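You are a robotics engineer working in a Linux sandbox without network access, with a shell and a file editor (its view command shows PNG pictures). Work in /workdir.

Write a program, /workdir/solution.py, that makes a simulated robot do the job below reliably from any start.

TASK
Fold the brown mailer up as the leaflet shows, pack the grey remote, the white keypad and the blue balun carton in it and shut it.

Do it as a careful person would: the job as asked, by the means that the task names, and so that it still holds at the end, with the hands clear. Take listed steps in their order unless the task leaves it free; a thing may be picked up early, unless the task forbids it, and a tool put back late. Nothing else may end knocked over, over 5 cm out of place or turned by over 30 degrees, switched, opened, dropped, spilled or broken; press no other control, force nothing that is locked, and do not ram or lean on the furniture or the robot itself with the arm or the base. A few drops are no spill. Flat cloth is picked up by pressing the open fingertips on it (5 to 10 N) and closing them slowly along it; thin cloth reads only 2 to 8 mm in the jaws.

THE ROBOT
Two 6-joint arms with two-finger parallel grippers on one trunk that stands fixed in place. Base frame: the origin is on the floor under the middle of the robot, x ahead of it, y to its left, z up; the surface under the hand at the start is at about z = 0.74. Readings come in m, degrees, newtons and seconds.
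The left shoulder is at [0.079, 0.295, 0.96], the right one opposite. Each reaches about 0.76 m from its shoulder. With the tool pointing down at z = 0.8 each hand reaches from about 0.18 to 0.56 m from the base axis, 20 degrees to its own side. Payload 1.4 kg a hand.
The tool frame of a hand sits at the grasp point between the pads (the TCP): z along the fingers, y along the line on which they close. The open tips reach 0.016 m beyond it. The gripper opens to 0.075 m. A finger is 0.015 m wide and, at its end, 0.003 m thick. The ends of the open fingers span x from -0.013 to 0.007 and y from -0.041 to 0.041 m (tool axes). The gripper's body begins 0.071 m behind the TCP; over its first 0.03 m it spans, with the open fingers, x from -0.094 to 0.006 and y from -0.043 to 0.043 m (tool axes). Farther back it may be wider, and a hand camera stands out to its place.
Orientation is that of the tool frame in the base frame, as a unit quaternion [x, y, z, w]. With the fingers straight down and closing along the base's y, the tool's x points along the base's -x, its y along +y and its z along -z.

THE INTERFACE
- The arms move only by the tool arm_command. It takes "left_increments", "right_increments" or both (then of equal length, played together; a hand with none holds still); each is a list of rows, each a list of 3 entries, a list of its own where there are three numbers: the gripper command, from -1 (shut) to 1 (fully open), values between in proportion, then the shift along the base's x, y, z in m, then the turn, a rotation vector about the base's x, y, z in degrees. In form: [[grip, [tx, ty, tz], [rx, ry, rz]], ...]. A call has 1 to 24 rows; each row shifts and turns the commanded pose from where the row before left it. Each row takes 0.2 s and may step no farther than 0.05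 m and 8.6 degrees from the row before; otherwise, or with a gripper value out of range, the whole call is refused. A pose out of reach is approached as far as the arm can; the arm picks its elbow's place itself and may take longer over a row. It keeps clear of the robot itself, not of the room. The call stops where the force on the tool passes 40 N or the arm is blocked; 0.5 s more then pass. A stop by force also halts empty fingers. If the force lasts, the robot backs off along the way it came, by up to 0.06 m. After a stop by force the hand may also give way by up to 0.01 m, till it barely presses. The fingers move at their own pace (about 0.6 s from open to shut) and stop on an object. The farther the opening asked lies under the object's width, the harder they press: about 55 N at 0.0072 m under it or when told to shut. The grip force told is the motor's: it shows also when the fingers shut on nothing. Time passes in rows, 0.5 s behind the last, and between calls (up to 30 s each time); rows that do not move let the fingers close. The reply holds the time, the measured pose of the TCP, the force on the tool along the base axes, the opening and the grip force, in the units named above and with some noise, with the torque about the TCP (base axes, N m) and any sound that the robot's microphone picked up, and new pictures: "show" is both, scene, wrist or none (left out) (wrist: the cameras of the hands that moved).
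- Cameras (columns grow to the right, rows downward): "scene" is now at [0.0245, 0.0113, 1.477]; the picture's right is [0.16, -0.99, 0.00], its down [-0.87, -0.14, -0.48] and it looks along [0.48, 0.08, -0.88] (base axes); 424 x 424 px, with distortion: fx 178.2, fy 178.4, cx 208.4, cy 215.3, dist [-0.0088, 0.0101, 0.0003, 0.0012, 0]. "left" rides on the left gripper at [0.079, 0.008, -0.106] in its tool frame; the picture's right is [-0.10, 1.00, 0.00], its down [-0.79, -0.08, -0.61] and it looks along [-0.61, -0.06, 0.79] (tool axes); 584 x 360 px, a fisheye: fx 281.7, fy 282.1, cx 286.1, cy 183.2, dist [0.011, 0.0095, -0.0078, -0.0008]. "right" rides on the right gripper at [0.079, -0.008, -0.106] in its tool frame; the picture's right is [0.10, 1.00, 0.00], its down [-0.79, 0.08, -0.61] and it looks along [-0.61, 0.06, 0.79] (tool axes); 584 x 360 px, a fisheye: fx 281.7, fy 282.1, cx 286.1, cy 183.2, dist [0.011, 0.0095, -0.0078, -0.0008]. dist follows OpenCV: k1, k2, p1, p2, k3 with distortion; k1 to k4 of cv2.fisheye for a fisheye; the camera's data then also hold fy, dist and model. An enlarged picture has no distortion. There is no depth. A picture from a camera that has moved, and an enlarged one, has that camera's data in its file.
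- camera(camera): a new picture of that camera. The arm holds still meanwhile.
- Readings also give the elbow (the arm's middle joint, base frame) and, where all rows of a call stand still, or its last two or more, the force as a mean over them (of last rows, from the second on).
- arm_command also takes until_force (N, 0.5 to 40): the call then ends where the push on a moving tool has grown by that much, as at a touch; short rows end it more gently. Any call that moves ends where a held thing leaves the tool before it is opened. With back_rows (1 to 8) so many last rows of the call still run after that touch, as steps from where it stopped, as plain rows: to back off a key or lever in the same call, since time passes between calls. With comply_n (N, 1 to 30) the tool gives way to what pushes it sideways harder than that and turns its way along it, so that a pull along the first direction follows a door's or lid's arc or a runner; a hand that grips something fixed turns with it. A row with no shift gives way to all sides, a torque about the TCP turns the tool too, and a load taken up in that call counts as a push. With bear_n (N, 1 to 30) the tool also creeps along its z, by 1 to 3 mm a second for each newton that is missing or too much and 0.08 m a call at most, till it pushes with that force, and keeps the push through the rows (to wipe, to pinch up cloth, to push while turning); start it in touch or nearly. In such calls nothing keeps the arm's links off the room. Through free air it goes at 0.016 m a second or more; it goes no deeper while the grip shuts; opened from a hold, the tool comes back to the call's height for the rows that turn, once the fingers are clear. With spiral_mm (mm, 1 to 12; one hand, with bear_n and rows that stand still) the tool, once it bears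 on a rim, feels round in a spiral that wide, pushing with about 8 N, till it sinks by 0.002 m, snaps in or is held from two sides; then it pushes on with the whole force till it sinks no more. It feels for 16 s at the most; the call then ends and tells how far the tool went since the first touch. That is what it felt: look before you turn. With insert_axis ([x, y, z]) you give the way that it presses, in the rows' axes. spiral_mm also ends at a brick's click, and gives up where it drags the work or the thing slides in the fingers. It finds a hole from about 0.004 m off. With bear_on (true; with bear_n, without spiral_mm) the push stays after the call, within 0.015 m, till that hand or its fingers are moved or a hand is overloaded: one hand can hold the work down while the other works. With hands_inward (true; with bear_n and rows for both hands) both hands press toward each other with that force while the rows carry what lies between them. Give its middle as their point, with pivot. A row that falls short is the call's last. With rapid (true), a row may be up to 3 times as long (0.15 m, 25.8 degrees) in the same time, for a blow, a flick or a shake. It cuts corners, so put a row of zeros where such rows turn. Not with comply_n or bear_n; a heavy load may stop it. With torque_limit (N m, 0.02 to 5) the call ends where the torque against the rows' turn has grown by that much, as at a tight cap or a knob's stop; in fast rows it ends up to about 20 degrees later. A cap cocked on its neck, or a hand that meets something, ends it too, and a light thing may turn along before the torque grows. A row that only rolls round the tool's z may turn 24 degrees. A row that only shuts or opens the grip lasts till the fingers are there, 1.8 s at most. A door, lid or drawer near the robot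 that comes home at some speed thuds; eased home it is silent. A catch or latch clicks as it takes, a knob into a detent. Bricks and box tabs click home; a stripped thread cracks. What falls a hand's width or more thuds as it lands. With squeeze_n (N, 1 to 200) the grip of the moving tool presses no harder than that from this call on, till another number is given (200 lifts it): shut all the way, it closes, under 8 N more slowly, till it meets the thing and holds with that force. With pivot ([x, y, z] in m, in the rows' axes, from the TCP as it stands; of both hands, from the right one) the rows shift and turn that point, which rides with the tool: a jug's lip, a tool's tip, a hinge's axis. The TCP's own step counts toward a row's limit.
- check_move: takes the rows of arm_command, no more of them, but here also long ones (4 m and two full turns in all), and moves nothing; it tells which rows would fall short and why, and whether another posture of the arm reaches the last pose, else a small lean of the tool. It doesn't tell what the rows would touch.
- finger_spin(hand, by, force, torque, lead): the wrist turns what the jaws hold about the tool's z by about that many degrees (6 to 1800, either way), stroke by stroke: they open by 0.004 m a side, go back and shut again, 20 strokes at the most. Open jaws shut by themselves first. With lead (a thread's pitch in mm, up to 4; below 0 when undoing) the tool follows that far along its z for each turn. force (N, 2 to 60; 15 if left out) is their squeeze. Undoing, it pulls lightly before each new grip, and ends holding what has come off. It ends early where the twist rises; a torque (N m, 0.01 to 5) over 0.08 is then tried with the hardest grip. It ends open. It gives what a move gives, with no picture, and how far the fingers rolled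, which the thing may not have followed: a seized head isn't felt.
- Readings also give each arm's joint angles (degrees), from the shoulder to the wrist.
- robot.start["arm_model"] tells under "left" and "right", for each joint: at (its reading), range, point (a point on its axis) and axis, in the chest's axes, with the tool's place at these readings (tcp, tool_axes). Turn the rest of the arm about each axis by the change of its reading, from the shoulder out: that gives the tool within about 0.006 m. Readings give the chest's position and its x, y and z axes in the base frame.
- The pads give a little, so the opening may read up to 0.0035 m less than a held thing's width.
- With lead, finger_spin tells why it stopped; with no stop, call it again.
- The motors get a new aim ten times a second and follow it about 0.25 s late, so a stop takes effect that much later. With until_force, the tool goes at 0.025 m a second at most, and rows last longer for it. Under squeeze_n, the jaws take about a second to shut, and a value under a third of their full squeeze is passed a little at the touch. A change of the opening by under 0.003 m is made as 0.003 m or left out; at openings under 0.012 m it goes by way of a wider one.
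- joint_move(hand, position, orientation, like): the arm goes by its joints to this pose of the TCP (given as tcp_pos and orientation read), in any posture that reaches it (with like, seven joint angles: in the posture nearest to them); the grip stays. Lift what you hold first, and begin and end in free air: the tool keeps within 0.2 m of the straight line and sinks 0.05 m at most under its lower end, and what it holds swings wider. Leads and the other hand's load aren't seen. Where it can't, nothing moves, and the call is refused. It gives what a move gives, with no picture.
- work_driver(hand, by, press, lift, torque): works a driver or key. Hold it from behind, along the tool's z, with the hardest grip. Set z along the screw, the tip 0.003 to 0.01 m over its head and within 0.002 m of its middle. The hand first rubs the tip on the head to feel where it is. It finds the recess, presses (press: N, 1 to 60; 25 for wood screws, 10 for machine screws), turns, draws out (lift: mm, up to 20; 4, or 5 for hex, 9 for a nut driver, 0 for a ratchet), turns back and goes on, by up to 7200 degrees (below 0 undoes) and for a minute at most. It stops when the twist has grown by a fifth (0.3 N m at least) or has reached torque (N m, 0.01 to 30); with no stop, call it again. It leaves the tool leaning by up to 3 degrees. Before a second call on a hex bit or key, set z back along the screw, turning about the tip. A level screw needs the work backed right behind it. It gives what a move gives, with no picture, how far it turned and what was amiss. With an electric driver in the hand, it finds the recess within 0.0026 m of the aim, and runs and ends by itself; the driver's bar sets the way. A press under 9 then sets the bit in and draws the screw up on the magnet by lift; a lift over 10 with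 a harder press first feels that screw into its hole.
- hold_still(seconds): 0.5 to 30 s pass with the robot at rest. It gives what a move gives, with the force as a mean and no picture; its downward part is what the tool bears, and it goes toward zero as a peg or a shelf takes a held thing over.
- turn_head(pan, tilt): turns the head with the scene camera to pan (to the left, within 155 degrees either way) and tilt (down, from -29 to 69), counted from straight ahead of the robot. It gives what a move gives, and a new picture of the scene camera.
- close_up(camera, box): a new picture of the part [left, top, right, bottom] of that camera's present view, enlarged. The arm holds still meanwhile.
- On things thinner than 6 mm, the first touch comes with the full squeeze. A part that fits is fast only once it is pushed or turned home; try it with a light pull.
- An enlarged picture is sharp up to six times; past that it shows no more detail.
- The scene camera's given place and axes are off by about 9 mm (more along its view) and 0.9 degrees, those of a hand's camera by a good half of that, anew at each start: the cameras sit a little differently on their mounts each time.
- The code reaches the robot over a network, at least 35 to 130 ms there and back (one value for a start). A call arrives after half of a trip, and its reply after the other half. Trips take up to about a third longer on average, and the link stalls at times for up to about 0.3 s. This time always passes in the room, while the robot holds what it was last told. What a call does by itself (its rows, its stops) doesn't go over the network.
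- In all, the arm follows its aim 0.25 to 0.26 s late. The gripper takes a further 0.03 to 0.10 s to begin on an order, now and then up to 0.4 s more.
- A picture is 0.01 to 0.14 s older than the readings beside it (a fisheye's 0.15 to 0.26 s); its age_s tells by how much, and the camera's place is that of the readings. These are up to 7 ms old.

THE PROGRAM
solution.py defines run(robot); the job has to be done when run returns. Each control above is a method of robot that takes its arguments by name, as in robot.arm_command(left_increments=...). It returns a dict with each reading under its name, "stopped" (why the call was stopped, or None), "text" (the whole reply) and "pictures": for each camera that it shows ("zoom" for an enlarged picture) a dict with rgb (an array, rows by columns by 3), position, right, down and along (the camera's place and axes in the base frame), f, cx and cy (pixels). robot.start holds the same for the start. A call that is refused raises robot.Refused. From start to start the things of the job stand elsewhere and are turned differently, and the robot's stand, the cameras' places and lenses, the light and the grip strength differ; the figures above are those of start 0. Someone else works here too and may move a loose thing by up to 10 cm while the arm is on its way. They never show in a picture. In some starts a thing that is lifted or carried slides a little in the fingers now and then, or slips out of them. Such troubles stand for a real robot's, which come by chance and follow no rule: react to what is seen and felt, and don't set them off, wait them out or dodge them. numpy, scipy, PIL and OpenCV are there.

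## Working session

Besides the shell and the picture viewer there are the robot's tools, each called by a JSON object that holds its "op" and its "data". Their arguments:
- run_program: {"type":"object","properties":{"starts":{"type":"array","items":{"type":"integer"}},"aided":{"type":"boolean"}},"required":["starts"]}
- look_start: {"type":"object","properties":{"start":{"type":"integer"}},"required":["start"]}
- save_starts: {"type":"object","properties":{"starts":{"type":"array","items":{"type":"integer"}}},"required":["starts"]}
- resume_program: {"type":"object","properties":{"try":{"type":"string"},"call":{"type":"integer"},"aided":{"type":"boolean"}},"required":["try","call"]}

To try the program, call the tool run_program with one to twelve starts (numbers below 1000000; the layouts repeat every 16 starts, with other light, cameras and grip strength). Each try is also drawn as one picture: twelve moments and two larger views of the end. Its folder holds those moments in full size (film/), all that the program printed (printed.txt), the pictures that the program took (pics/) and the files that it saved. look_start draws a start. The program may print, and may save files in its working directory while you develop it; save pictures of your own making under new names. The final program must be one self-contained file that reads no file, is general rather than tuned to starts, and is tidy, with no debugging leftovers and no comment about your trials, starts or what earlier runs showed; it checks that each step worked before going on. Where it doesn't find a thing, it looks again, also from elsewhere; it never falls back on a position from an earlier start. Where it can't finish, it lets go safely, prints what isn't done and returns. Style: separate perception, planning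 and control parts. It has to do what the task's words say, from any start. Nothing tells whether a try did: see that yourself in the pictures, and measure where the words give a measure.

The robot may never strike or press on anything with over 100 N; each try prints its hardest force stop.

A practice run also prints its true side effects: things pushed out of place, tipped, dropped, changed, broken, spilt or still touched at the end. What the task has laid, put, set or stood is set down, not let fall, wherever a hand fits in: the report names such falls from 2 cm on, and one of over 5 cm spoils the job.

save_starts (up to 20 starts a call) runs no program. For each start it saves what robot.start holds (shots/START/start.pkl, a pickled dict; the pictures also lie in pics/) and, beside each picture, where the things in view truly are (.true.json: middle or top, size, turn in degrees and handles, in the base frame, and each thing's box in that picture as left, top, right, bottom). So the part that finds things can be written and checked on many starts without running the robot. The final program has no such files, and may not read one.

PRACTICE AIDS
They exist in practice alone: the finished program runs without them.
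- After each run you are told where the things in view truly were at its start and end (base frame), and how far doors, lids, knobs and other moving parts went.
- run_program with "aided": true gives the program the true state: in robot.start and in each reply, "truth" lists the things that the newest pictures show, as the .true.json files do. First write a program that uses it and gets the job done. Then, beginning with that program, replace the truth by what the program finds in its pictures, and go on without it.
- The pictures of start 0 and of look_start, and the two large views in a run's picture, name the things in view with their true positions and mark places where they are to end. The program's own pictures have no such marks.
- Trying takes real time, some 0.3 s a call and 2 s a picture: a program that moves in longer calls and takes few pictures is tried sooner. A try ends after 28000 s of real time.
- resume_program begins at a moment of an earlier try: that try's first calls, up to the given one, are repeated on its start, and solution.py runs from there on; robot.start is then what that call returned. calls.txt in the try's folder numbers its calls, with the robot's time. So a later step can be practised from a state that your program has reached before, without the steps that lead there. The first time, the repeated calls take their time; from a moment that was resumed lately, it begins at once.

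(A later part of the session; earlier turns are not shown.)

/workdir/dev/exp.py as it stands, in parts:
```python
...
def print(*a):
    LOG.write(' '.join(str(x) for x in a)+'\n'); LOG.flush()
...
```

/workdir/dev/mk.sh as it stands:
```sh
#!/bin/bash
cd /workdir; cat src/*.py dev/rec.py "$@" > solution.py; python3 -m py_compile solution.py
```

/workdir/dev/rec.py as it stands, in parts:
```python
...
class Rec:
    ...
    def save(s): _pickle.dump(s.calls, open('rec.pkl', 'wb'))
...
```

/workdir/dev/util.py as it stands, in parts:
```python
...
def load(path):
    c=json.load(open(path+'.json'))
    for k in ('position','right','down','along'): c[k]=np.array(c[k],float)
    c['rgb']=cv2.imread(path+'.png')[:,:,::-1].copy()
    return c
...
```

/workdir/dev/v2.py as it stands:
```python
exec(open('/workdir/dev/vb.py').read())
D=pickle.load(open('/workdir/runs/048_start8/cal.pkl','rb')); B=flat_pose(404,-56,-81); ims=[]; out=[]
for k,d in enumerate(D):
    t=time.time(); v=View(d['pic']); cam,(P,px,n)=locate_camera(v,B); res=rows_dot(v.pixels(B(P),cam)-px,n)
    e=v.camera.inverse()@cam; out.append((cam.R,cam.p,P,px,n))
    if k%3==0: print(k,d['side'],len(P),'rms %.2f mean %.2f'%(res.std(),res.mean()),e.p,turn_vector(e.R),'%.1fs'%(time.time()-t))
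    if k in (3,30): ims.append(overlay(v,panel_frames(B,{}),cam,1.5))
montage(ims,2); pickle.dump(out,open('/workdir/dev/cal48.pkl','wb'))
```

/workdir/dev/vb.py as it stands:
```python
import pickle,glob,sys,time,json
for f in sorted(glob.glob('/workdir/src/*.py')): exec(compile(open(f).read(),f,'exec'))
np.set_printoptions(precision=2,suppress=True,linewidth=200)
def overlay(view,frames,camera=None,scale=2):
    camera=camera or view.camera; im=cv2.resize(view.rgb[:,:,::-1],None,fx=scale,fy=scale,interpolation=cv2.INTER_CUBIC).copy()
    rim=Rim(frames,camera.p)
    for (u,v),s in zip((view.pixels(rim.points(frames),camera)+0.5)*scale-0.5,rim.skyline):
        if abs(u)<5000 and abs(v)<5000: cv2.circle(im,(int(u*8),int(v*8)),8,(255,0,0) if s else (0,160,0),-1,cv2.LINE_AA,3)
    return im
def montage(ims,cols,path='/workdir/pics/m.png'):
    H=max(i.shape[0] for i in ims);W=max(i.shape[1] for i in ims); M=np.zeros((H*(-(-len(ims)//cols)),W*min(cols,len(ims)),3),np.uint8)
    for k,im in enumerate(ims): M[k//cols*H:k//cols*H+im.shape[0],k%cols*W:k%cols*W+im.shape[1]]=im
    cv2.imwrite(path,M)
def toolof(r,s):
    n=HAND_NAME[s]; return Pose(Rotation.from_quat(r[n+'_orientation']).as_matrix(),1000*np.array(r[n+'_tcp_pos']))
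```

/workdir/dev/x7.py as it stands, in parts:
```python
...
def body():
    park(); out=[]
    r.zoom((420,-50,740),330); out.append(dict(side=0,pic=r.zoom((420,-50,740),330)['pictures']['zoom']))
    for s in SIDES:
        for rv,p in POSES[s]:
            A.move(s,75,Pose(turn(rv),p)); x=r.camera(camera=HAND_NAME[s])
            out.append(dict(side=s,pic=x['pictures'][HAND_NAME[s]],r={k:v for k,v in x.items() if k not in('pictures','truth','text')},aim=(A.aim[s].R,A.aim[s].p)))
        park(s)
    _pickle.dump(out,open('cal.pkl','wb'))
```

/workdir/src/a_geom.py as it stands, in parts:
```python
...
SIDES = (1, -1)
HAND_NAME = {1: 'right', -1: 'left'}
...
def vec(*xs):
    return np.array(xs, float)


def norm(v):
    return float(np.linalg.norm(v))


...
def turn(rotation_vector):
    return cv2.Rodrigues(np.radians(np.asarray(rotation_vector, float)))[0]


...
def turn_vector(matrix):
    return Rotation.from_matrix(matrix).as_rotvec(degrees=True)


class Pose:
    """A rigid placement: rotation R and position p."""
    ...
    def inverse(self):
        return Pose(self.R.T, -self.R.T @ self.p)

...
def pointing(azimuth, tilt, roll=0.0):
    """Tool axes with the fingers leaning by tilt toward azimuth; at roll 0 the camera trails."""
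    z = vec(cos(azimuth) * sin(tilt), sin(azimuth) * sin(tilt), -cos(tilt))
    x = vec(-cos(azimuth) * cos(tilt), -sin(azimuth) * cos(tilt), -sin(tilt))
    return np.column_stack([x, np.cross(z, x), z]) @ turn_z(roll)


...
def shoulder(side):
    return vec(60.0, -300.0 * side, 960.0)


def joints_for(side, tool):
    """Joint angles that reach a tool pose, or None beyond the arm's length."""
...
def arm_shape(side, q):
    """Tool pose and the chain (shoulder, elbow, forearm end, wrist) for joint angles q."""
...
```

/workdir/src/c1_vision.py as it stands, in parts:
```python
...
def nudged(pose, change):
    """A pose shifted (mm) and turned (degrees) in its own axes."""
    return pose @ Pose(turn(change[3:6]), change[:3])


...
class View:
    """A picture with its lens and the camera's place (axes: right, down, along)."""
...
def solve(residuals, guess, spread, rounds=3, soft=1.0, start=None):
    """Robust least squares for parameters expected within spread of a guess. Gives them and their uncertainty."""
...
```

```bash
cd /workdir; cat > dev/v3.py <<'E'
exec(open('/workdir/dev/vb.py').read())
from scipy.optimize import least_squares
D=pickle.load(open('/workdir/runs/048_start8/cal.pkl','rb')); C=pickle.load(open('/workdir/dev/cal48.pkl','rb'))
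R_=pickle.load(open('/workdir/runs/048_start8/rec.pkl','rb')); st=pickle.load(open('/workdir/shots/8/start.pkl','rb'))
for s in SIDES:
    for c in R_[:2]: print(toolof(c['r'],s).p,(toolof(c['r'],s).inverse()@View(st['pictures'][HAND_NAME[s]]).camera).p)
MN={1:Pose(turn((-30.56,-27.7,81.1)),(79.45,-7.85,-106.75)),-1:Pose(turn((-28.44,-31.37,91.79)),(79.45,7.85,-106.75))}
MX={1:vec(5.17,2.75,-9.46,0.12,0.26,-0.54),-1:vec(-0.59,2.69,-6.52,-0.35,-0.62,-0.23)}
def grav(s,q):
    def U(q):
        T,ch=arm_shape(s,q); return T((-25,0,-120))[2]*1.0+0.8*ch[2][2]+1.5*ch[1][2]
    u=U(q); return np.array([(U(q+0.01*e)-u)/np.radians(0.01)*9.81e-3 for e in np.eye(6)])
for s in SIDES:
    rows=[(d,c) for d,c in zip(D,C) if d['side']==s]
    T=[View(d['pic']).camera@MN[s].inverse() for d,c in rows]; Q=np.array([joints_for(s,t) for t in T])
    true=[Pose(c[0],c[1])@nudged(MN[s],MX[s]).inverse() for d,c in rows]; Qt=np.array([joints_for(s,t) for t in true])
    g=np.array([grav(s,q) for q in Q]); step=np.diff(np.vstack([joints_for(s,Pose(pointing(0,0),(300,-330*s,930))),Q]),axis=0); dirs=np.clip(step/3,-1,1)
    print('dq mean',(Qt-Q).mean(0),'std',(Qt-Q).std(0),'tip err rms',np.sqrt(np.mean([(a((0,0,16))-b((0,0,16)))**2 for a,b in zip(true,T)],0)))
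    def run(feats,tag):
        F=np.stack(feats,-1); n=F.shape[-1]
        def res(x,raw=False):
            out=[]
            for q,f,t in zip(Q,F,true):
                c=nudged(Pose(),x[:6])@arm_shape(s,q+(f*x[6:].reshape(6,n)).sum(1))[0]
                out.append(np.r_[t((0,0,16))-c((0,0,16)),turn_vector(t.R@c.R.T)*3])
            return np.array(out) if raw else np.r_[np.ravel(out),x[:3]/BS,x[3:6]/BS*8,x[6:]/3]
        o=least_squares(res,np.zeros(6+6*n)); e=res(o.x,True)
        print(s,tag,'tip rms',np.sqrt((e[:,:3]**2).mean(0)),'rot',np.sqrt((e[:,3:]**2).mean(0))/3,'base',o.x[:6]); print(o.x[6:].reshape(6,n).T); return e
    one=np.ones_like(Q); BS=0.01
    run([one,dirs],'dir'); run([one,g,dirs],'+grav dir'); run([one,g,dirs,Q/90],'+scale'); BS=5;  run([one,g,dirs],'+base')
    np.save(f'/workdir/dev/dq{s}.npy',np.stack([Q,Qt-Q,g,step]))
E
python3 dev/v3.py
```

```text
[ 301.  -256.2  951.3] [  79.64   -8.61 -106.75]
[ 301.1 -256.1  951.3] [  79.74   -8.71 -106.76]
[268.3  51.6 951.8] [  78.79    7.73 -107.11]
[268.3  51.5 951.9] [  78.79    7.83 -107.01]
dq mean [ 1.53 -3.31  4.   -4.43  0.65 -1.04] std [0.92 1.05 1.97 2.08 1.3  1.7 ] tip err rms [6.01 9.22 4.54]
1 dir tip rms [4.5  4.45 3.4 ] rot [0.72 0.86 0.8 ] base [-0.01 -0.    0.    0.   -0.   -0.  ]
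[[ 1.28 -2.6   3.14 -4.36  0.22 -1.35]
 [-0.18  0.05 -0.23 -1.06 -1.1  -1.3 ]]
1 +grav dir tip rms [4.1  4.3  1.64] rot [0.7  0.8  0.84] base [-0.  0. -0. -0. -0. -0.]
[[ 1.26 -4.59  4.49 -4.51  0.16 -1.35]
 [ 0.   -0.25  0.27 -1.92 -0.91 -6.09]
 [-0.17 -0.24 -0.3  -0.82 -1.07 -1.12]]
1 +scale tip rms [3.41 2.86 1.56] rot [0.65 0.76 0.83] base [-0.  0.  0. -0. -0. -0.]
[[ 0.58 -4.62  9.5  -4.64  0.59 -1.42]
 [ 0.   -0.31  0.8  -2.76  1.29 -7.1 ]
 [-0.26 -0.17 -0.21 -0.74 -0.94 -1.15]
 [ 2.41 -3.08 -2.02 -0.39 -0.25  0.53]]
1 +base tip rms [3.17 2.47 0.99] rot [0.57 0.6  0.78] base [-4.36 -1.17 -4.75 -0.14 -0.45 -0.35]
[[ 0.56 -1.31  1.65 -3.47 -0.12 -2.22]
 [-0.   -0.11  0.35 -1.89  0.77 -4.99]
 [-0.25 -0.22 -0.25 -0.82 -0.95 -1.19]]
dq mean [ 0.92  1.03 -0.8   0.63  2.81 -0.67] std [0.46 0.73 0.73 1.45 1.49 1.41] tip err rms [3.86 4.04 5.21]
-1 dir tip rms [2.43 2.43 2.38] rot [0.68 0.84 0.7 ] base [ 0. -0. -0.  0.  0. -0.]
[[ 0.76  0.85 -0.71  0.79  2.37 -0.78]
 [-0.22 -0.25 -0.13 -0.91 -1.09 -1.22]]
-1 +grav dir tip rms [2.43 2.19 1.7 ] rot [0.66 0.9  0.7 ] base [ 0. -0. -0.  0. -0. -0.]
[[ 0.77  1.72 -0.11  0.85  2.43 -0.73]
 [ 0.    0.1   0.17  0.02  1.2  -0.49]
 [-0.21 -0.29 -0.26 -0.99 -1.15 -1.22]]
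-1 +scale tip rms [2.25 2.12 1.7 ] rot [0.65 0.83 0.7 ] base [-0. -0. -0.  0. -0.  0.]
[[ 0.8   2.54  1.78 -0.31  0.81 -0.79]
 [ 0.    0.26  0.45 -1.53  0.36 -0.43]
 [-0.21 -0.31 -0.24 -1.02 -1.29 -1.23]
 [-0.15  1.5  -0.45  1.36  1.63  0.14]]
-1 +base tip rms [2.07 2.07 1.3 ] rot [0.58 0.81 0.65] base [ 8.96 -1.32 -8.69  0.29 -0.67 -0.71]
[[-0.75 -0.64  1.94  1.72  1.69 -1.27]
 [-0.   -0.06  0.51 -0.74  0.48  0.78]
 [-0.11 -0.29 -0.24 -0.97 -1.15 -1.13]]
```

```bash
cd /workdir; cat > dev/v6.py <<'E'
import numpy as np,cv2
rows=[]
for s in (1,-1):
    Q,dq,g,step=np.load(f'/workdir/dev/dq{s}.npy'); row=[]
    for j in range(6):
        im=np.full((300,280,3),255,np.uint8); x=Q[:,j]; y=dq[:,j]-dq[:,j].mean()
        for t in range(-4,5): cv2.line(im,(0,150-35*t),(280,150-35*t),(220,220,220),1)
        for a,b,c in zip(x,y,step[:,j]):
            cv2.circle(im,(int(15+250*(a-x.min())/np.ptp(x)),int(150-35*b)),4 if abs(c)>4 else 2,(0,0,255) if c>0 else (255,0,0),-1)
        cv2.putText(im,'s%d j%d %d..%d m%.1f'%(s,j+1,x.min(),x.max(),dq[:,j].mean()),(5,15),0,0.5,(0,0,0)); cv2.rectangle(im,(0,0),(279,299),(0,0,0)); row.append(im)
    rows.append(np.hstack(row))
cv2.imwrite('/workdir/pics/m.png',np.vstack(rows))
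E
python3 dev/v6.py
```

```text
(no output)
```

View /workdir/pics/m.png

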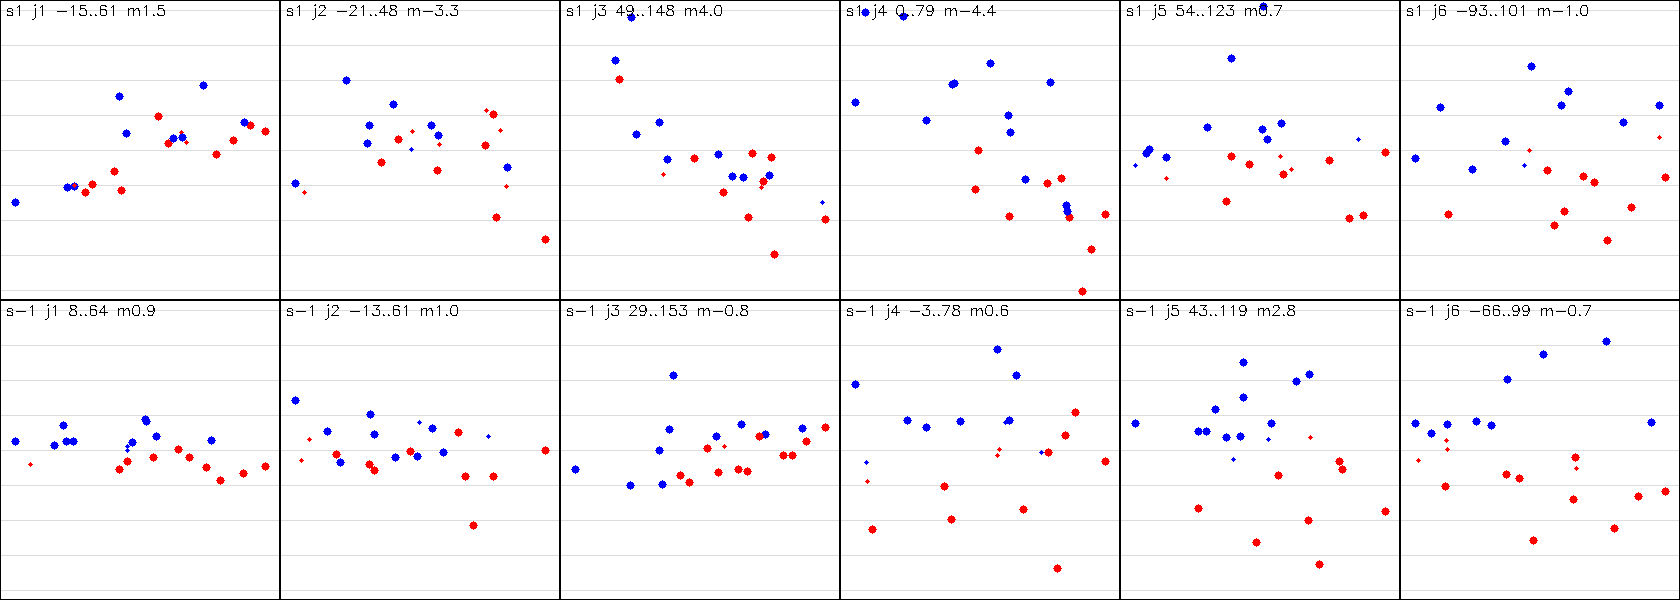

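```bash
cd /workdir; sed -i 's/A.move(s,75,Pose(turn(rv),p)); x=/A.move(s,75,Pose(turn(rv),p)); A.wait(1.5); x=/; s/r={k:v for k,v in x.items()/r={k:v for k,v in A.reading.items()/' dev/x7.py; dev/mk.sh dev/xh.py dev/x7.py
```

```text
(no output)
```

{"op": "run_program", "data": {"starts": [8]}}

```text
start 8: the program ran to its end; ended at 176 s after 139 calls; force stops 0; side effects: none; picture: runs/051_start8/film.png
truly, at the start (base frame, m): brown mailer middle [0.404, -0.056, 0.741], turned -81.0 degrees; grey remote middle [0.433, 0.285, 0.748], turned -63.0 degrees; brown mailer inside top [0.408, -0.055, 0.743], turned -81.0 degrees; white keypad middle [0.31, -0.368, 0.748], turned 151.0 degrees; blue balun carton middle [0.486, -0.356, 0.748], turned 136.0 degrees; brown mailer left front ear middle [0.298, 0.049, 0.741], turned to -0.0 degrees (shut 90.0, open 0.0); brown mailer right front ear middle [0.334, -0.188, 0.741], turned to -0.0 degrees (shut 90.0, open 0.0); brown mailer left outer wall middle [0.384, 0.075, 0.741], turned to -0.0 degrees (shut 90.0, open 0.0); brown mailer left wall top middle [0.378, 0.111, 0.741], turned to 0.0 degrees (shut 90.0, open 0.0); brown mailer front wall middle [0.315, -0.069, 0.741], turned to 0.0 degrees (shut 90.0, open 0.0); brown mailer right wall top middle [0.429, -0.223, 0.741], turned to 0.0 degrees (shut 90.0, open 0.0); brown mailer right inner wall middle [0.435, -0.259, 0.741], turned to 0.0 degrees (shut 90.0, open 0.0); brown mailer left inner wall middle [0.372, 0.147, 0.741], turned to 0.0 degrees (shut 90.0, open 0.0); brown mailer right outer wall middle [0.424, -0.186, 0.741], turned to -0.0 degrees (shut 90.0, open 0.0); brown mailer left back ear middle [0.473, 0.076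, 0.741], turned to 0.0 degrees (shut 90.0, open 0.0); brown mailer right back ear middle [0.509, -0.161, 0.741], turned to 0.0 degrees (shut 90.0, open 0.0)
truly, at the end (base frame, m): brown mailer middle [0.404, -0.056, 0.741], turned -81.0 degrees; grey remote middle [0.433, 0.285, 0.748], turned -63.0 degrees; brown mailer inside top [0.408, -0.055, 0.743], turned -81.0 degrees; white keypad middle [0.31, -0.368, 0.748], turned 151.0 degrees; blue balun carton middle [0.486, -0.356, 0.748], turned 136.0 degrees; brown mailer right front ear middle [0.334, -0.188, 0.741], turned to -0.0 degrees (shut 90.0, open 0.0); brown mailer right inner wall middle [0.435, -0.259, 0.741], turned to 0.0 degrees (shut 90.0, open 0.0); brown mailer right wall top middle [0.429, -0.223, 0.741], turned to 0.0 degrees (shut 90.0, open 0.0); brown mailer right outer wall middle [0.424, -0.186, 0.741], turned to -0.0 degrees (shut 90.0, open 0.0); brown mailer left inner wall middle [0.372, 0.147, 0.741], turned to 0.0 degrees (shut 90.0, open 0.0); brown mailer left wall top middle [0.378, 0.111, 0.741], turned to 0.0 degrees (shut 90.0, open 0.0); brown mailer front wall middle [0.315, -0.069, 0.741], turned to 0.0 degrees (shut 90.0, open 0.0); brown mailer left outer wall middle [0.384, 0.075, 0.741], turned to -0.0 degrees (shut 90.0, open 0.0); brown mailer right back ear middle [0.509, -0.161, 0.741], turned to 0.0 degrees (shut 90.0, open 0.0); brown mailer left front ear middle [0.298, 0.049, 0.741], turned to -0.0 degrees (shut 90.0, open 0.0); brown mailer left back ear middle [0.473, 0.076, 0.741], turned to 0.0 degrees (shut 90.0, open 0.0)
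truly, parts that move: brown mailer left front ear turns from 90 (shut) to 0 (open) degrees: -0 at the start, -0 to -0 on the way, -0 at the end; brown mailer right front ear turns from 90 (shut) to 0 (open) degrees: -0 at the start, -0 to -0 on the way, -0 at the end; brown mailer left outer wall turns from 90 (shut) to 0 (open) degrees: -0 at the start, -0 to -0 on the way, -0 at the end; brown mailer left wall top turns from 90 (shut) to 0 (open) degrees: 0 at the start, 0 to 0 on the way, 0 at the end; brown mailer front wall turns from 90 (shut) to 0 (open) degrees: 0 at the start, 0 to 0 on the way, 0 at the end; brown mailer right wall top turns from 90 (shut) to 0 (open) degrees: 0 at the start, 0 to 0 on the way, 0 at the end; brown mailer right inner wall turns from 90 (shut) to 0 (open) degrees: 0 at the start, 0 to 0 on the way, 0 at the end; brown mailer left inner wall turns from 90 (shut) to 0 (open) degrees: 0 at the start, 0 to 0 on the way, 0 at the end
```

```bash
cd /workdir; sed -i 's/048_start8/049_start8/g; s/cal48/cal49/' dev/v2.py dev/v3.py; python3 dev/v2.py >/dev/null; python3 dev/v3.py; python3 dev/v6.py
```

```text
Traceback (most recent call last):
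  File "/workdir/dev/v2.py", line 2, in <module>
    D=pickle.load(open('/workdir/runs/049_start8/cal.pkl','rb')); B=flat_pose(404,-56,-81); ims=[]; out=[]
                  ~~~~^^^^^^^^^^^^^^^^^^^^^^^^^^^^^^^^^^^^^^^^^
FileNotFoundError: [Errno 2] No such file or directory: '/workdir/runs/049_start8/cal.pkl'
Traceback (most recent call last):
  File "/workdir/dev/v3.py", line 3, in <module>
    D=pickle.load(open('/workdir/runs/049_start8/cal.pkl','rb')); C=pickle.load(open('/workdir/dev/cal49.pkl','rb'))
                  ~~~~^^^^^^^^^^^^^^^^^^^^^^^^^^^^^^^^^^^^^^^^^
FileNotFoundError: [Errno 2] No such file or directory: '/workdir/runs/049_start8/cal.pkl'
```

```bash
cd /workdir; sed -i 's/049_start8/051_start8/g' dev/v2.py dev/v3.py; python3 dev/v2.py >/dev/null; python3 dev/v3.py; python3 dev/v6.py
```

```text
[ 301.  -256.2  951.3] [  79.64   -8.61 -106.75]
[ 301.1 -256.1  951.3] [  79.74   -8.71 -106.76]
[268.3  51.6 951.8] [  78.79    7.73 -107.11]
[268.3  51.5 951.9] [  78.79    7.83 -107.01]
dq mean [ 1.58 -3.23  3.97 -4.74  0.6  -1.11] std [0.85 0.96 1.77 1.37 0.57 0.78] tip err rms [4.21 8.42 5.63]
1 dir tip rms [2.99 3.45 3.38] rot [0.33 0.62 0.28] base [-0.01 -0.    0.    0.   -0.   -0.  ]
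[[ 1.34 -2.59  3.14 -4.5   0.21 -1.38]
 [ 0.02  0.11 -0.11 -0.15 -0.3  -0.08]]
1 +grav dir tip rms [2.35 3.36 1.69] rot [0.56 0.56 0.3 ] base [-0.  0. -0. -0. -0. -0.]
[[ 1.32 -4.42  2.88 -4.59  0.07 -1.38]
 [-0.   -0.22 -0.12 -0.51 -2.57 -1.43]
 [ 0.03 -0.05 -0.07 -0.05 -0.17  0.02]]
1 +scale tip rms [1.87 1.37 1.53] rot [0.44 0.52 0.39] base [-0.  0. -0. -0. -0. -0.]
[[ 0.68 -3.66  6.65 -4.68 -0.02 -1.48]
 [-0.   -0.09  0.27 -1.17 -0.69 -2.83]
 [-0.08 -0.04 -0.02 -0.   -0.15 -0.03]
 [ 2.28 -0.11 -1.55 -0.28  0.25  0.64]]
1 +base tip rms [0.59 0.78 0.53] rot [0.13 0.12 0.15] base [-0.6  -1.61 -5.3  -0.1  -0.72 -0.06]
[[ 0.48 -1.    0.34 -3.48 -0.24 -2.08]
 [ 0.   -0.09  0.04 -0.58 -0.82  0.11]
 [-0.06 -0.05 -0.03 -0.06 -0.11 -0.05]]
dq mean [ 0.87  1.11 -0.88  0.79  2.66 -0.78] std [0.29 0.42 0.7  0.64 0.38 0.35] tip err rms [2.31 2.58 4.99]
-1 dir tip rms [1.13 1.25 2.14] rot [0.36 0.25 0.24] base [ 0. -0. -0.  0.  0. -0.]
[[ 0.69  0.87 -0.63  0.77  2.43 -0.99]
 [-0.08 -0.1   0.05  0.05 -0.01 -0.2 ]]
-1 +grav dir tip rms [1.04 1.16 1.35] rot [0.31 0.36 0.23] base [ 0. -0. -0.  0. -0. -0.]
[[ 0.7   1.7  -2.02  0.83  2.45 -0.93]
 [-0.    0.1  -0.28  0.09  0.28 -1.01]
 [-0.08 -0.06 -0.02 -0.02 -0.01 -0.18]]
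-1 +scale tip rms [0.84 1.08 1.34] rot [0.23 0.29 0.23] base [-0. -0. -0.  0. -0.  0.]
[[ 0.68  0.82 -1.04  0.08  0.94 -0.95]
 [-0.   -0.1  -0.03 -0.84 -0.57 -0.41]
 [-0.08 -0.03 -0.   -0.04 -0.11 -0.17]
 [ 0.03 -2.2   0.14  1.07  1.56 -0.07]]
-1 +base tip rms [0.45 0.61 0.47] rot [0.14 0.19 0.09] base [ 9.99 -1.54 -4.61  0.25 -0.78 -0.8 ]
[[-0.85  0.14 -0.28  1.02  1.72 -1.4 ]
 [ 0.   -0.02 -0.1  -0.29 -0.62  0.22]
 [ 0.01 -0.03  0.01 -0.01  0.01 -0.1 ]]
```

```bash
cd /workdir; cat > dev/v7.py <<'E'
exec(open('/workdir/dev/v3.py').read().split('for s in SIDES:\n    for c')[0]+open('/workdir/dev/v3.py').read().split('.camera).p)\n')[1].split('for s in SIDES:')[0])
data=[]
for d,c in zip(D,C):
    s=d['side']
    if s:
        T=View(d['pic']).camera@MN[s].inverse(); q=joints_for(s,T); data.append((s,q,grav(s,q),Pose(c[0],c[1])@nudged(MN[s],MX[s]).inverse(),toolof(d['r'],s).inverse()@View(d['pic']).camera))
for s in SIDES: print(np.mean([x[4].p for x in data if x[0]==s],0),np.std([x[4].p for x in data if x[0]==s],0))
def fit(train,common,arm,gr,mnt=0.01,js=(1,1,1,2.5,2.5,2.5),verbose=True):
    def res(x,rows):
        out=[]
        for s,q,g,t,_ in rows:
            k=int(s<0); y=x[12+18*k:30+18*k]; ch=Pose(None,(0,0,960)); sh=Pose(None,shoulder(s))
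            c=nudged(ch,x[:6])@ch.inverse()@nudged(sh,y[6:12])@sh.inverse()@arm_shape(s,q+y[:6]+x[6:12]*g)[0]; c=nudged(c,y[12:18])
            out.append(np.r_[t((0,0,16))-c((0,0,16)),turn_vector(t.R@c.R.T)*3])
        return np.array(out)
    u=vec(5,5,5,.7,.7,.7); sp=np.r_[u*common,vec(1,.2,.2,1,1,1)*gr,js,u*arm,u*mnt,js,u*arm,u*mnt]
    x,sd=solve(lambda x:res(x,train).ravel()/0.6,np.zeros(48),sp,rounds=4,soft=10); e=res(x,data)
    print('n',len(train),common,arm,gr,mnt,'tip rms',np.sqrt((e[:,:3]**2).mean(0)),'max %.1f'%np.linalg.norm(e[:,:3],axis=1).max(),'rot',np.sqrt((e[:,3:]**2).mean(0))/3)
    if verbose: print('  base',x[:6],'grav',x[6:12]); print('  R',x[12:30]); print('  L',x[30:])
fit(data,1,.001,1); fit(data,1,.001,.001); fit(data,1,1,1); fit(data,1,.001,1,0.4); fit(data,1,.5,1,0.2)
for n in (22,11,7,5): fit(data[1::n],1,.5,1,0.1,verbose=False); fit(data[1::n],1,.01,1,0.1,verbose=False)
E
python3 dev/v7.py
```

```text
[  79.45   -8.42 -107.01] [0.43 0.36 0.32]
[  79.      7.94 -106.42] [0.36 0.5  0.26]
n 44 1 0.001 1 0.01 tip rms [0.78 0.94 0.64] max 2.4 rot [0.17 0.19 0.16]
  base [-5.94 -1.6  -5.04  0.07 -1.13 -1.49] grav [ 0.   -0.03 -0.02 -0.44 -0.8  -0.24]
  R [ 2.22  0.23 -0.36 -3.43 -0.2  -1.75 -0.    0.    0.    0.    0.    0.   -0.03  0.05  0.01 -0.    0.   -0.  ]
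  L [-1.14  0.68 -0.32  1.16  1.75 -1.01  0.   -0.   -0.    0.   -0.    0.    0.   -0.    0.02  0.   -0.    0.  ]
n 44 1 0.001 0.001 0.01 tip rms [0.82 0.96 0.62] max 2.3 rot [0.22 0.24 0.16]
  base [-6.26 -1.69 -3.89  0.08 -1.06 -1.49] grav [ 0. -0. -0. -0. -0. -0.]
  R [ 2.23  0.51 -0.19 -3.62 -0.11 -1.75 -0.    0.    0.   -0.    0.    0.   -0.05  0.06 -0.   -0.    0.   -0.  ]
  L [-1.17  0.96 -0.12  1.03  1.81 -1.06  0.   -0.   -0.    0.   -0.    0.   -0.01 -0.    0.01  0.   -0.    0.  ]
n 44 1 1 1 0.01 tip rms [0.6  0.76 0.55] max 1.8 rot [0.12 0.14 0.15]
  base [-3.88 -1.93 -3.09 -0.03 -0.63 -0.53] grav [ 0.   -0.06 -0.02 -0.53 -1.02 -0.08]
  R [ 0.64 -0.69  0.05 -3.58 -0.24 -2.06 -6.78  2.08 -1.14 -0.08 -0.08  0.31 -0.03  0.02  0.01 -0.    0.   -0.  ]
  L [-0.39  0.05  0.    1.27  1.58 -1.33  2.9  -4.01 -1.95  0.13 -0.62  0.19  0.01  0.01  0.    0.   -0.   -0.  ]
n 44 1 0.001 1 0.4 tip rms [0.71 0.86 0.56] max 2.4 rot [0.14 0.16 0.15]
  base [-6.84 -1.89 -2.38  0.11 -1.14 -1.53] grav [ 0.   -0.02 -0.07 -0.63 -1.27 -0.18]
  R [ 2.17  0.31 -0.46 -3.68 -0.2  -1.84 -0.    0.    0.   -0.    0.    0.   -0.19  0.76  2.06 -0.    0.13 -0.03]
  L [-1.28  0.73 -0.44  1.01  1.71 -1.07  0.   -0.   -0.    0.   -0.    0.    0.52  0.14  2.32  0.07 -0.08  0.01]
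n 44 1 0.5 1 0.2 tip rms [0.6  0.73 0.51] max 2.2 rot [0.11 0.11 0.15]
  base [-5.65 -2.3  -3.31 -0.01 -0.8  -1.03] grav [ 0.   -0.05 -0.05 -0.53 -0.92 -0.16]
  R [ 1.28 -0.54 -0.13 -3.63 -0.23 -2.07 -3.22  2.48 -0.01 -0.13  0.11  0.16 -0.37  0.36  0.81 -0.06 -0.   -0.01]
  L [-0.94  0.12 -0.14  1.2   1.64 -1.31  1.81 -3.05 -0.81  0.21 -0.33  0.11  0.15  0.13  0.4   0.12 -0.08  0.  ]
n 2 1 0.5 1 0.1 tip rms [1.44 1.95 2.61] max 6.5 rot [0.43 0.41 0.27]
n 2 1 0.01 1 0.1 tip rms [1.56 2.09 2.85] max 6.9 rot [0.46 0.43 0.3 ]
n 4 1 0.5 1 0.1 tip rms [1.01 1.43 1.68] max 4.7 rot [0.17 0.24 0.17]
n 4 1 0.01 1 0.1 tip rms [1.44 1.53 1.97] max 5.9 rot [0.24 0.32 0.2 ]
n 7 1 0.5 1 0.1 tip rms [0.83 1.1  1.39] max 5.5 rot [0.12 0.23 0.19]
n 7 1 0.01 1 0.1 tip rms [1.14 1.25 1.59] max 6.6 rot [0.17 0.32 0.2 ]
n 9 1 0.5 1 0.1 tip rms [0.67 0.96 0.63] max 2.6 rot [0.12 0.14 0.15]
n 9 1 0.01 1 0.1 tip rms [0.72 1.03 0.75] max 2.8 rot [0.17 0.18 0.17]
```

```bash
cd /workdir; sed -i "s/T=View(d\['pic'\]).camera@MN\[s\].inverse(); q=joints_for(s,T); data/T=toolof(d['r'],s); q=joints_for(s,T); data/" dev/v7.py; python3 dev/v7.py | sed -n '11,14p;19,22p'; python3 - <<'E'
import json,glob,pickle,numpy as np
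for k in range(16):
    t=json.load(open(f'/workdir/shots/{k}/pics/000_scene.true.json'))['things']; st=pickle.load(open(f'/workdir/shots/{k}/start.pkl','rb'))
    print(k,[(x['name'][:6],[int(1000*v) for v in x['centre'][:2]],int(x['yaw'])) for x in t if 'yaw' in x and 'centre' in x],st['head pan, tilt'],np.round(st['left_tcp_pos'],2),np.round(st['right_tcp_pos'],2))
E
```

```text
n 44 1 1 1 0.01 tip rms [0.62 0.76 0.55] max 1.9 rot [0.12 0.14 0.16]
  base [-3.64 -2.29 -3.06 -0.   -0.64 -0.55] grav [ 0.   -0.06 -0.01 -0.49 -0.87 -0.16]
  R [ 0.68 -0.68  0.04 -3.51 -0.2  -2.12 -6.89  1.65 -1.15 -0.07 -0.08  0.33 -0.03  0.04  0.01 -0.   -0.   -0.  ]
  L [-0.43  0.06  0.09  1.22  1.57 -1.27  3.25 -3.94 -1.91  0.14 -0.63  0.2   0.01  0.01  0.01  0.   -0.   -0.  ]
n 44 1 0.5 1 0.2 tip rms [0.58 0.72 0.5 ] max 2.0 rot [0.11 0.11 0.16]
  base [-5.43 -2.74 -2.86  0.03 -0.8  -1.07] grav [ 0.   -0.05 -0.05 -0.48 -0.76 -0.32]
  R [ 1.33 -0.51 -0.19 -3.58 -0.18 -2.14 -3.3   2.   -0.02 -0.15  0.12  0.16 -0.44  0.59  0.99 -0.1  -0.02 -0.02]
  L [-1.    0.16 -0.13  1.13  1.63 -1.23  1.94 -2.68 -0.69  0.23 -0.34  0.12  0.2   0.24  0.8   0.09 -0.1   0.  ]
0 [('brown ', [393, 149], -92), ('grey r', [303, 374], -168), ('white ', [370, -263], -90), ('blue b', [577, -225], 12)] [9.1, 61.2] [0.33 0.22 0.95] [ 0.33 -0.07  0.95]
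1 [('brown ', [361, -109], -80), ('grey r', [474, 228], -175), ('white ', [280, -478], -37), ('blue b', [466, -414], 144)] [-15.7, 61.5] [ 0.28 -0.01  0.95] [ 0.27 -0.32  0.95]
2 [('brown ', [438, 25], -75), ('grey r', [662, 315], 131), ('white ', [466, -296], -92), ('blue b', [656, -146], -147)] [0.4, 56.5] [0.31 0.12 0.99] [ 0.31 -0.11  0.95]
3 [('brown ', [476, -51], 18), ('grey r', [395, 393], -116), ('white ', [499, -242], -148), ('blue b', [383, -350], -160), ('emitte', [438, -630], -90), ('ribbed', [438, -630], -90)] [2.2, 53.8] [0.31 0.12 0.95] [ 0.3  -0.56  0.95]
4 [('brown ', [292, 28], -104), ('grey r', [452, 370], 15), ('white ', [344, -412], -164), ('blue b', [361, -259], -52)] [-3.5, 66.9] [0.31 0.11 0.95] [ 0.33 -0.21  0.99]
5 [('brown ', [373, -6], -83), ('grey r', [339, 347], -123), ('white ', [512, -228], -46), ('blue b', [475, -409], -29)] [-0.1, 62.1] [0.31 0.12 0.95] [ 0.3  -0.14  0.97]
6 [('brown ', [486, 5], 62), ('grey r', [340, 325], 15), ('white ', [478, -392], 78), ('blue b', [274, -84], -14)] [-0.9, 61.0] [0.31 0.14 0.99] [ 0.29 -0.17  1.  ]
7 [('brown ', [397, -35], -78), ('grey r', [336, 267], 94), ('white ', [355, -294], -115), ('blue b', [345, -478], -129)] [-13.5, 62.9] [0.27 0.05 1.  ] [ 0.28 -0.18  1.02]
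8 [('brown ', [404, -56], -81), ('grey r', [433, 285], -63), ('white ', [310, -368], 151), ('blue b', [486, -356], 136)] [-6.9, 61.4] [0.27 0.05 0.95] [ 0.3  -0.26  0.95]
9 [('brown ', [437, -94], -85), ('grey r', [500, 227], -177), ('white ', [515, -496], 6), ('blue b', [408, -389], 160)] [-15.7, 64.4] [0.3  0.39 0.95] [ 0.35 -0.27  0.95]
10 [('brown ', [315, -104], -94), ('grey r', [359, 242], 15), ('white ', [281, -383], 90), ('blue b', [497, -367], -113)] [-10.0, 61.7] [0.27 0.01 0.95] [ 0.29 -0.27  0.95]
11 [('brown ', [484, -174], 16), ('grey r', [518, 251], -117), ('white ', [528, -367], 67), ('blue b', [518, -538], 6)] [-14.7, 50.0] [0.27 0.02 0.95] [ 0.32 -0.32  0.95]
12 [('brown ', [489, -120], 29), ('grey r', [414, 235], -96), ('white ', [508, -349], -72), ('blue b', [380, -364], 105)] [-12.1, 59.4] [0.27 0.02 0.95] [ 0.28 -0.28  0.97]
13 [('brown ', [365, 71], -107), ('grey r', [529, 445], 85), ('white ', [533, -254], -65), ('blue b', [399, -394], 171)] [-0.7, 61.7] [0.32 0.11 0.95] [ 0.32 -0.11  0.95]
14 [('brown ', [529, -120], 36), ('grey r', [474, 283], 41), ('white ', [390, -372], 155), ('blue b', [635, -468], 179), ('emitte', [488, -730], -90), ('ribbed', [488, -730], -90)] [-7.4, 66.2] [0.27 0.04 0.95] [ 0.25 -0.59  0.95]
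15 [('brown ', [391, -139], -63), ('grey r', [368, 186], 131), ('white ', [377, -414], 75), ('blue b', [575, -298], -132)] [-15.2, 61.3] [0.27 0.01 0.95] [ 0.29 -0.27  1.03]
```

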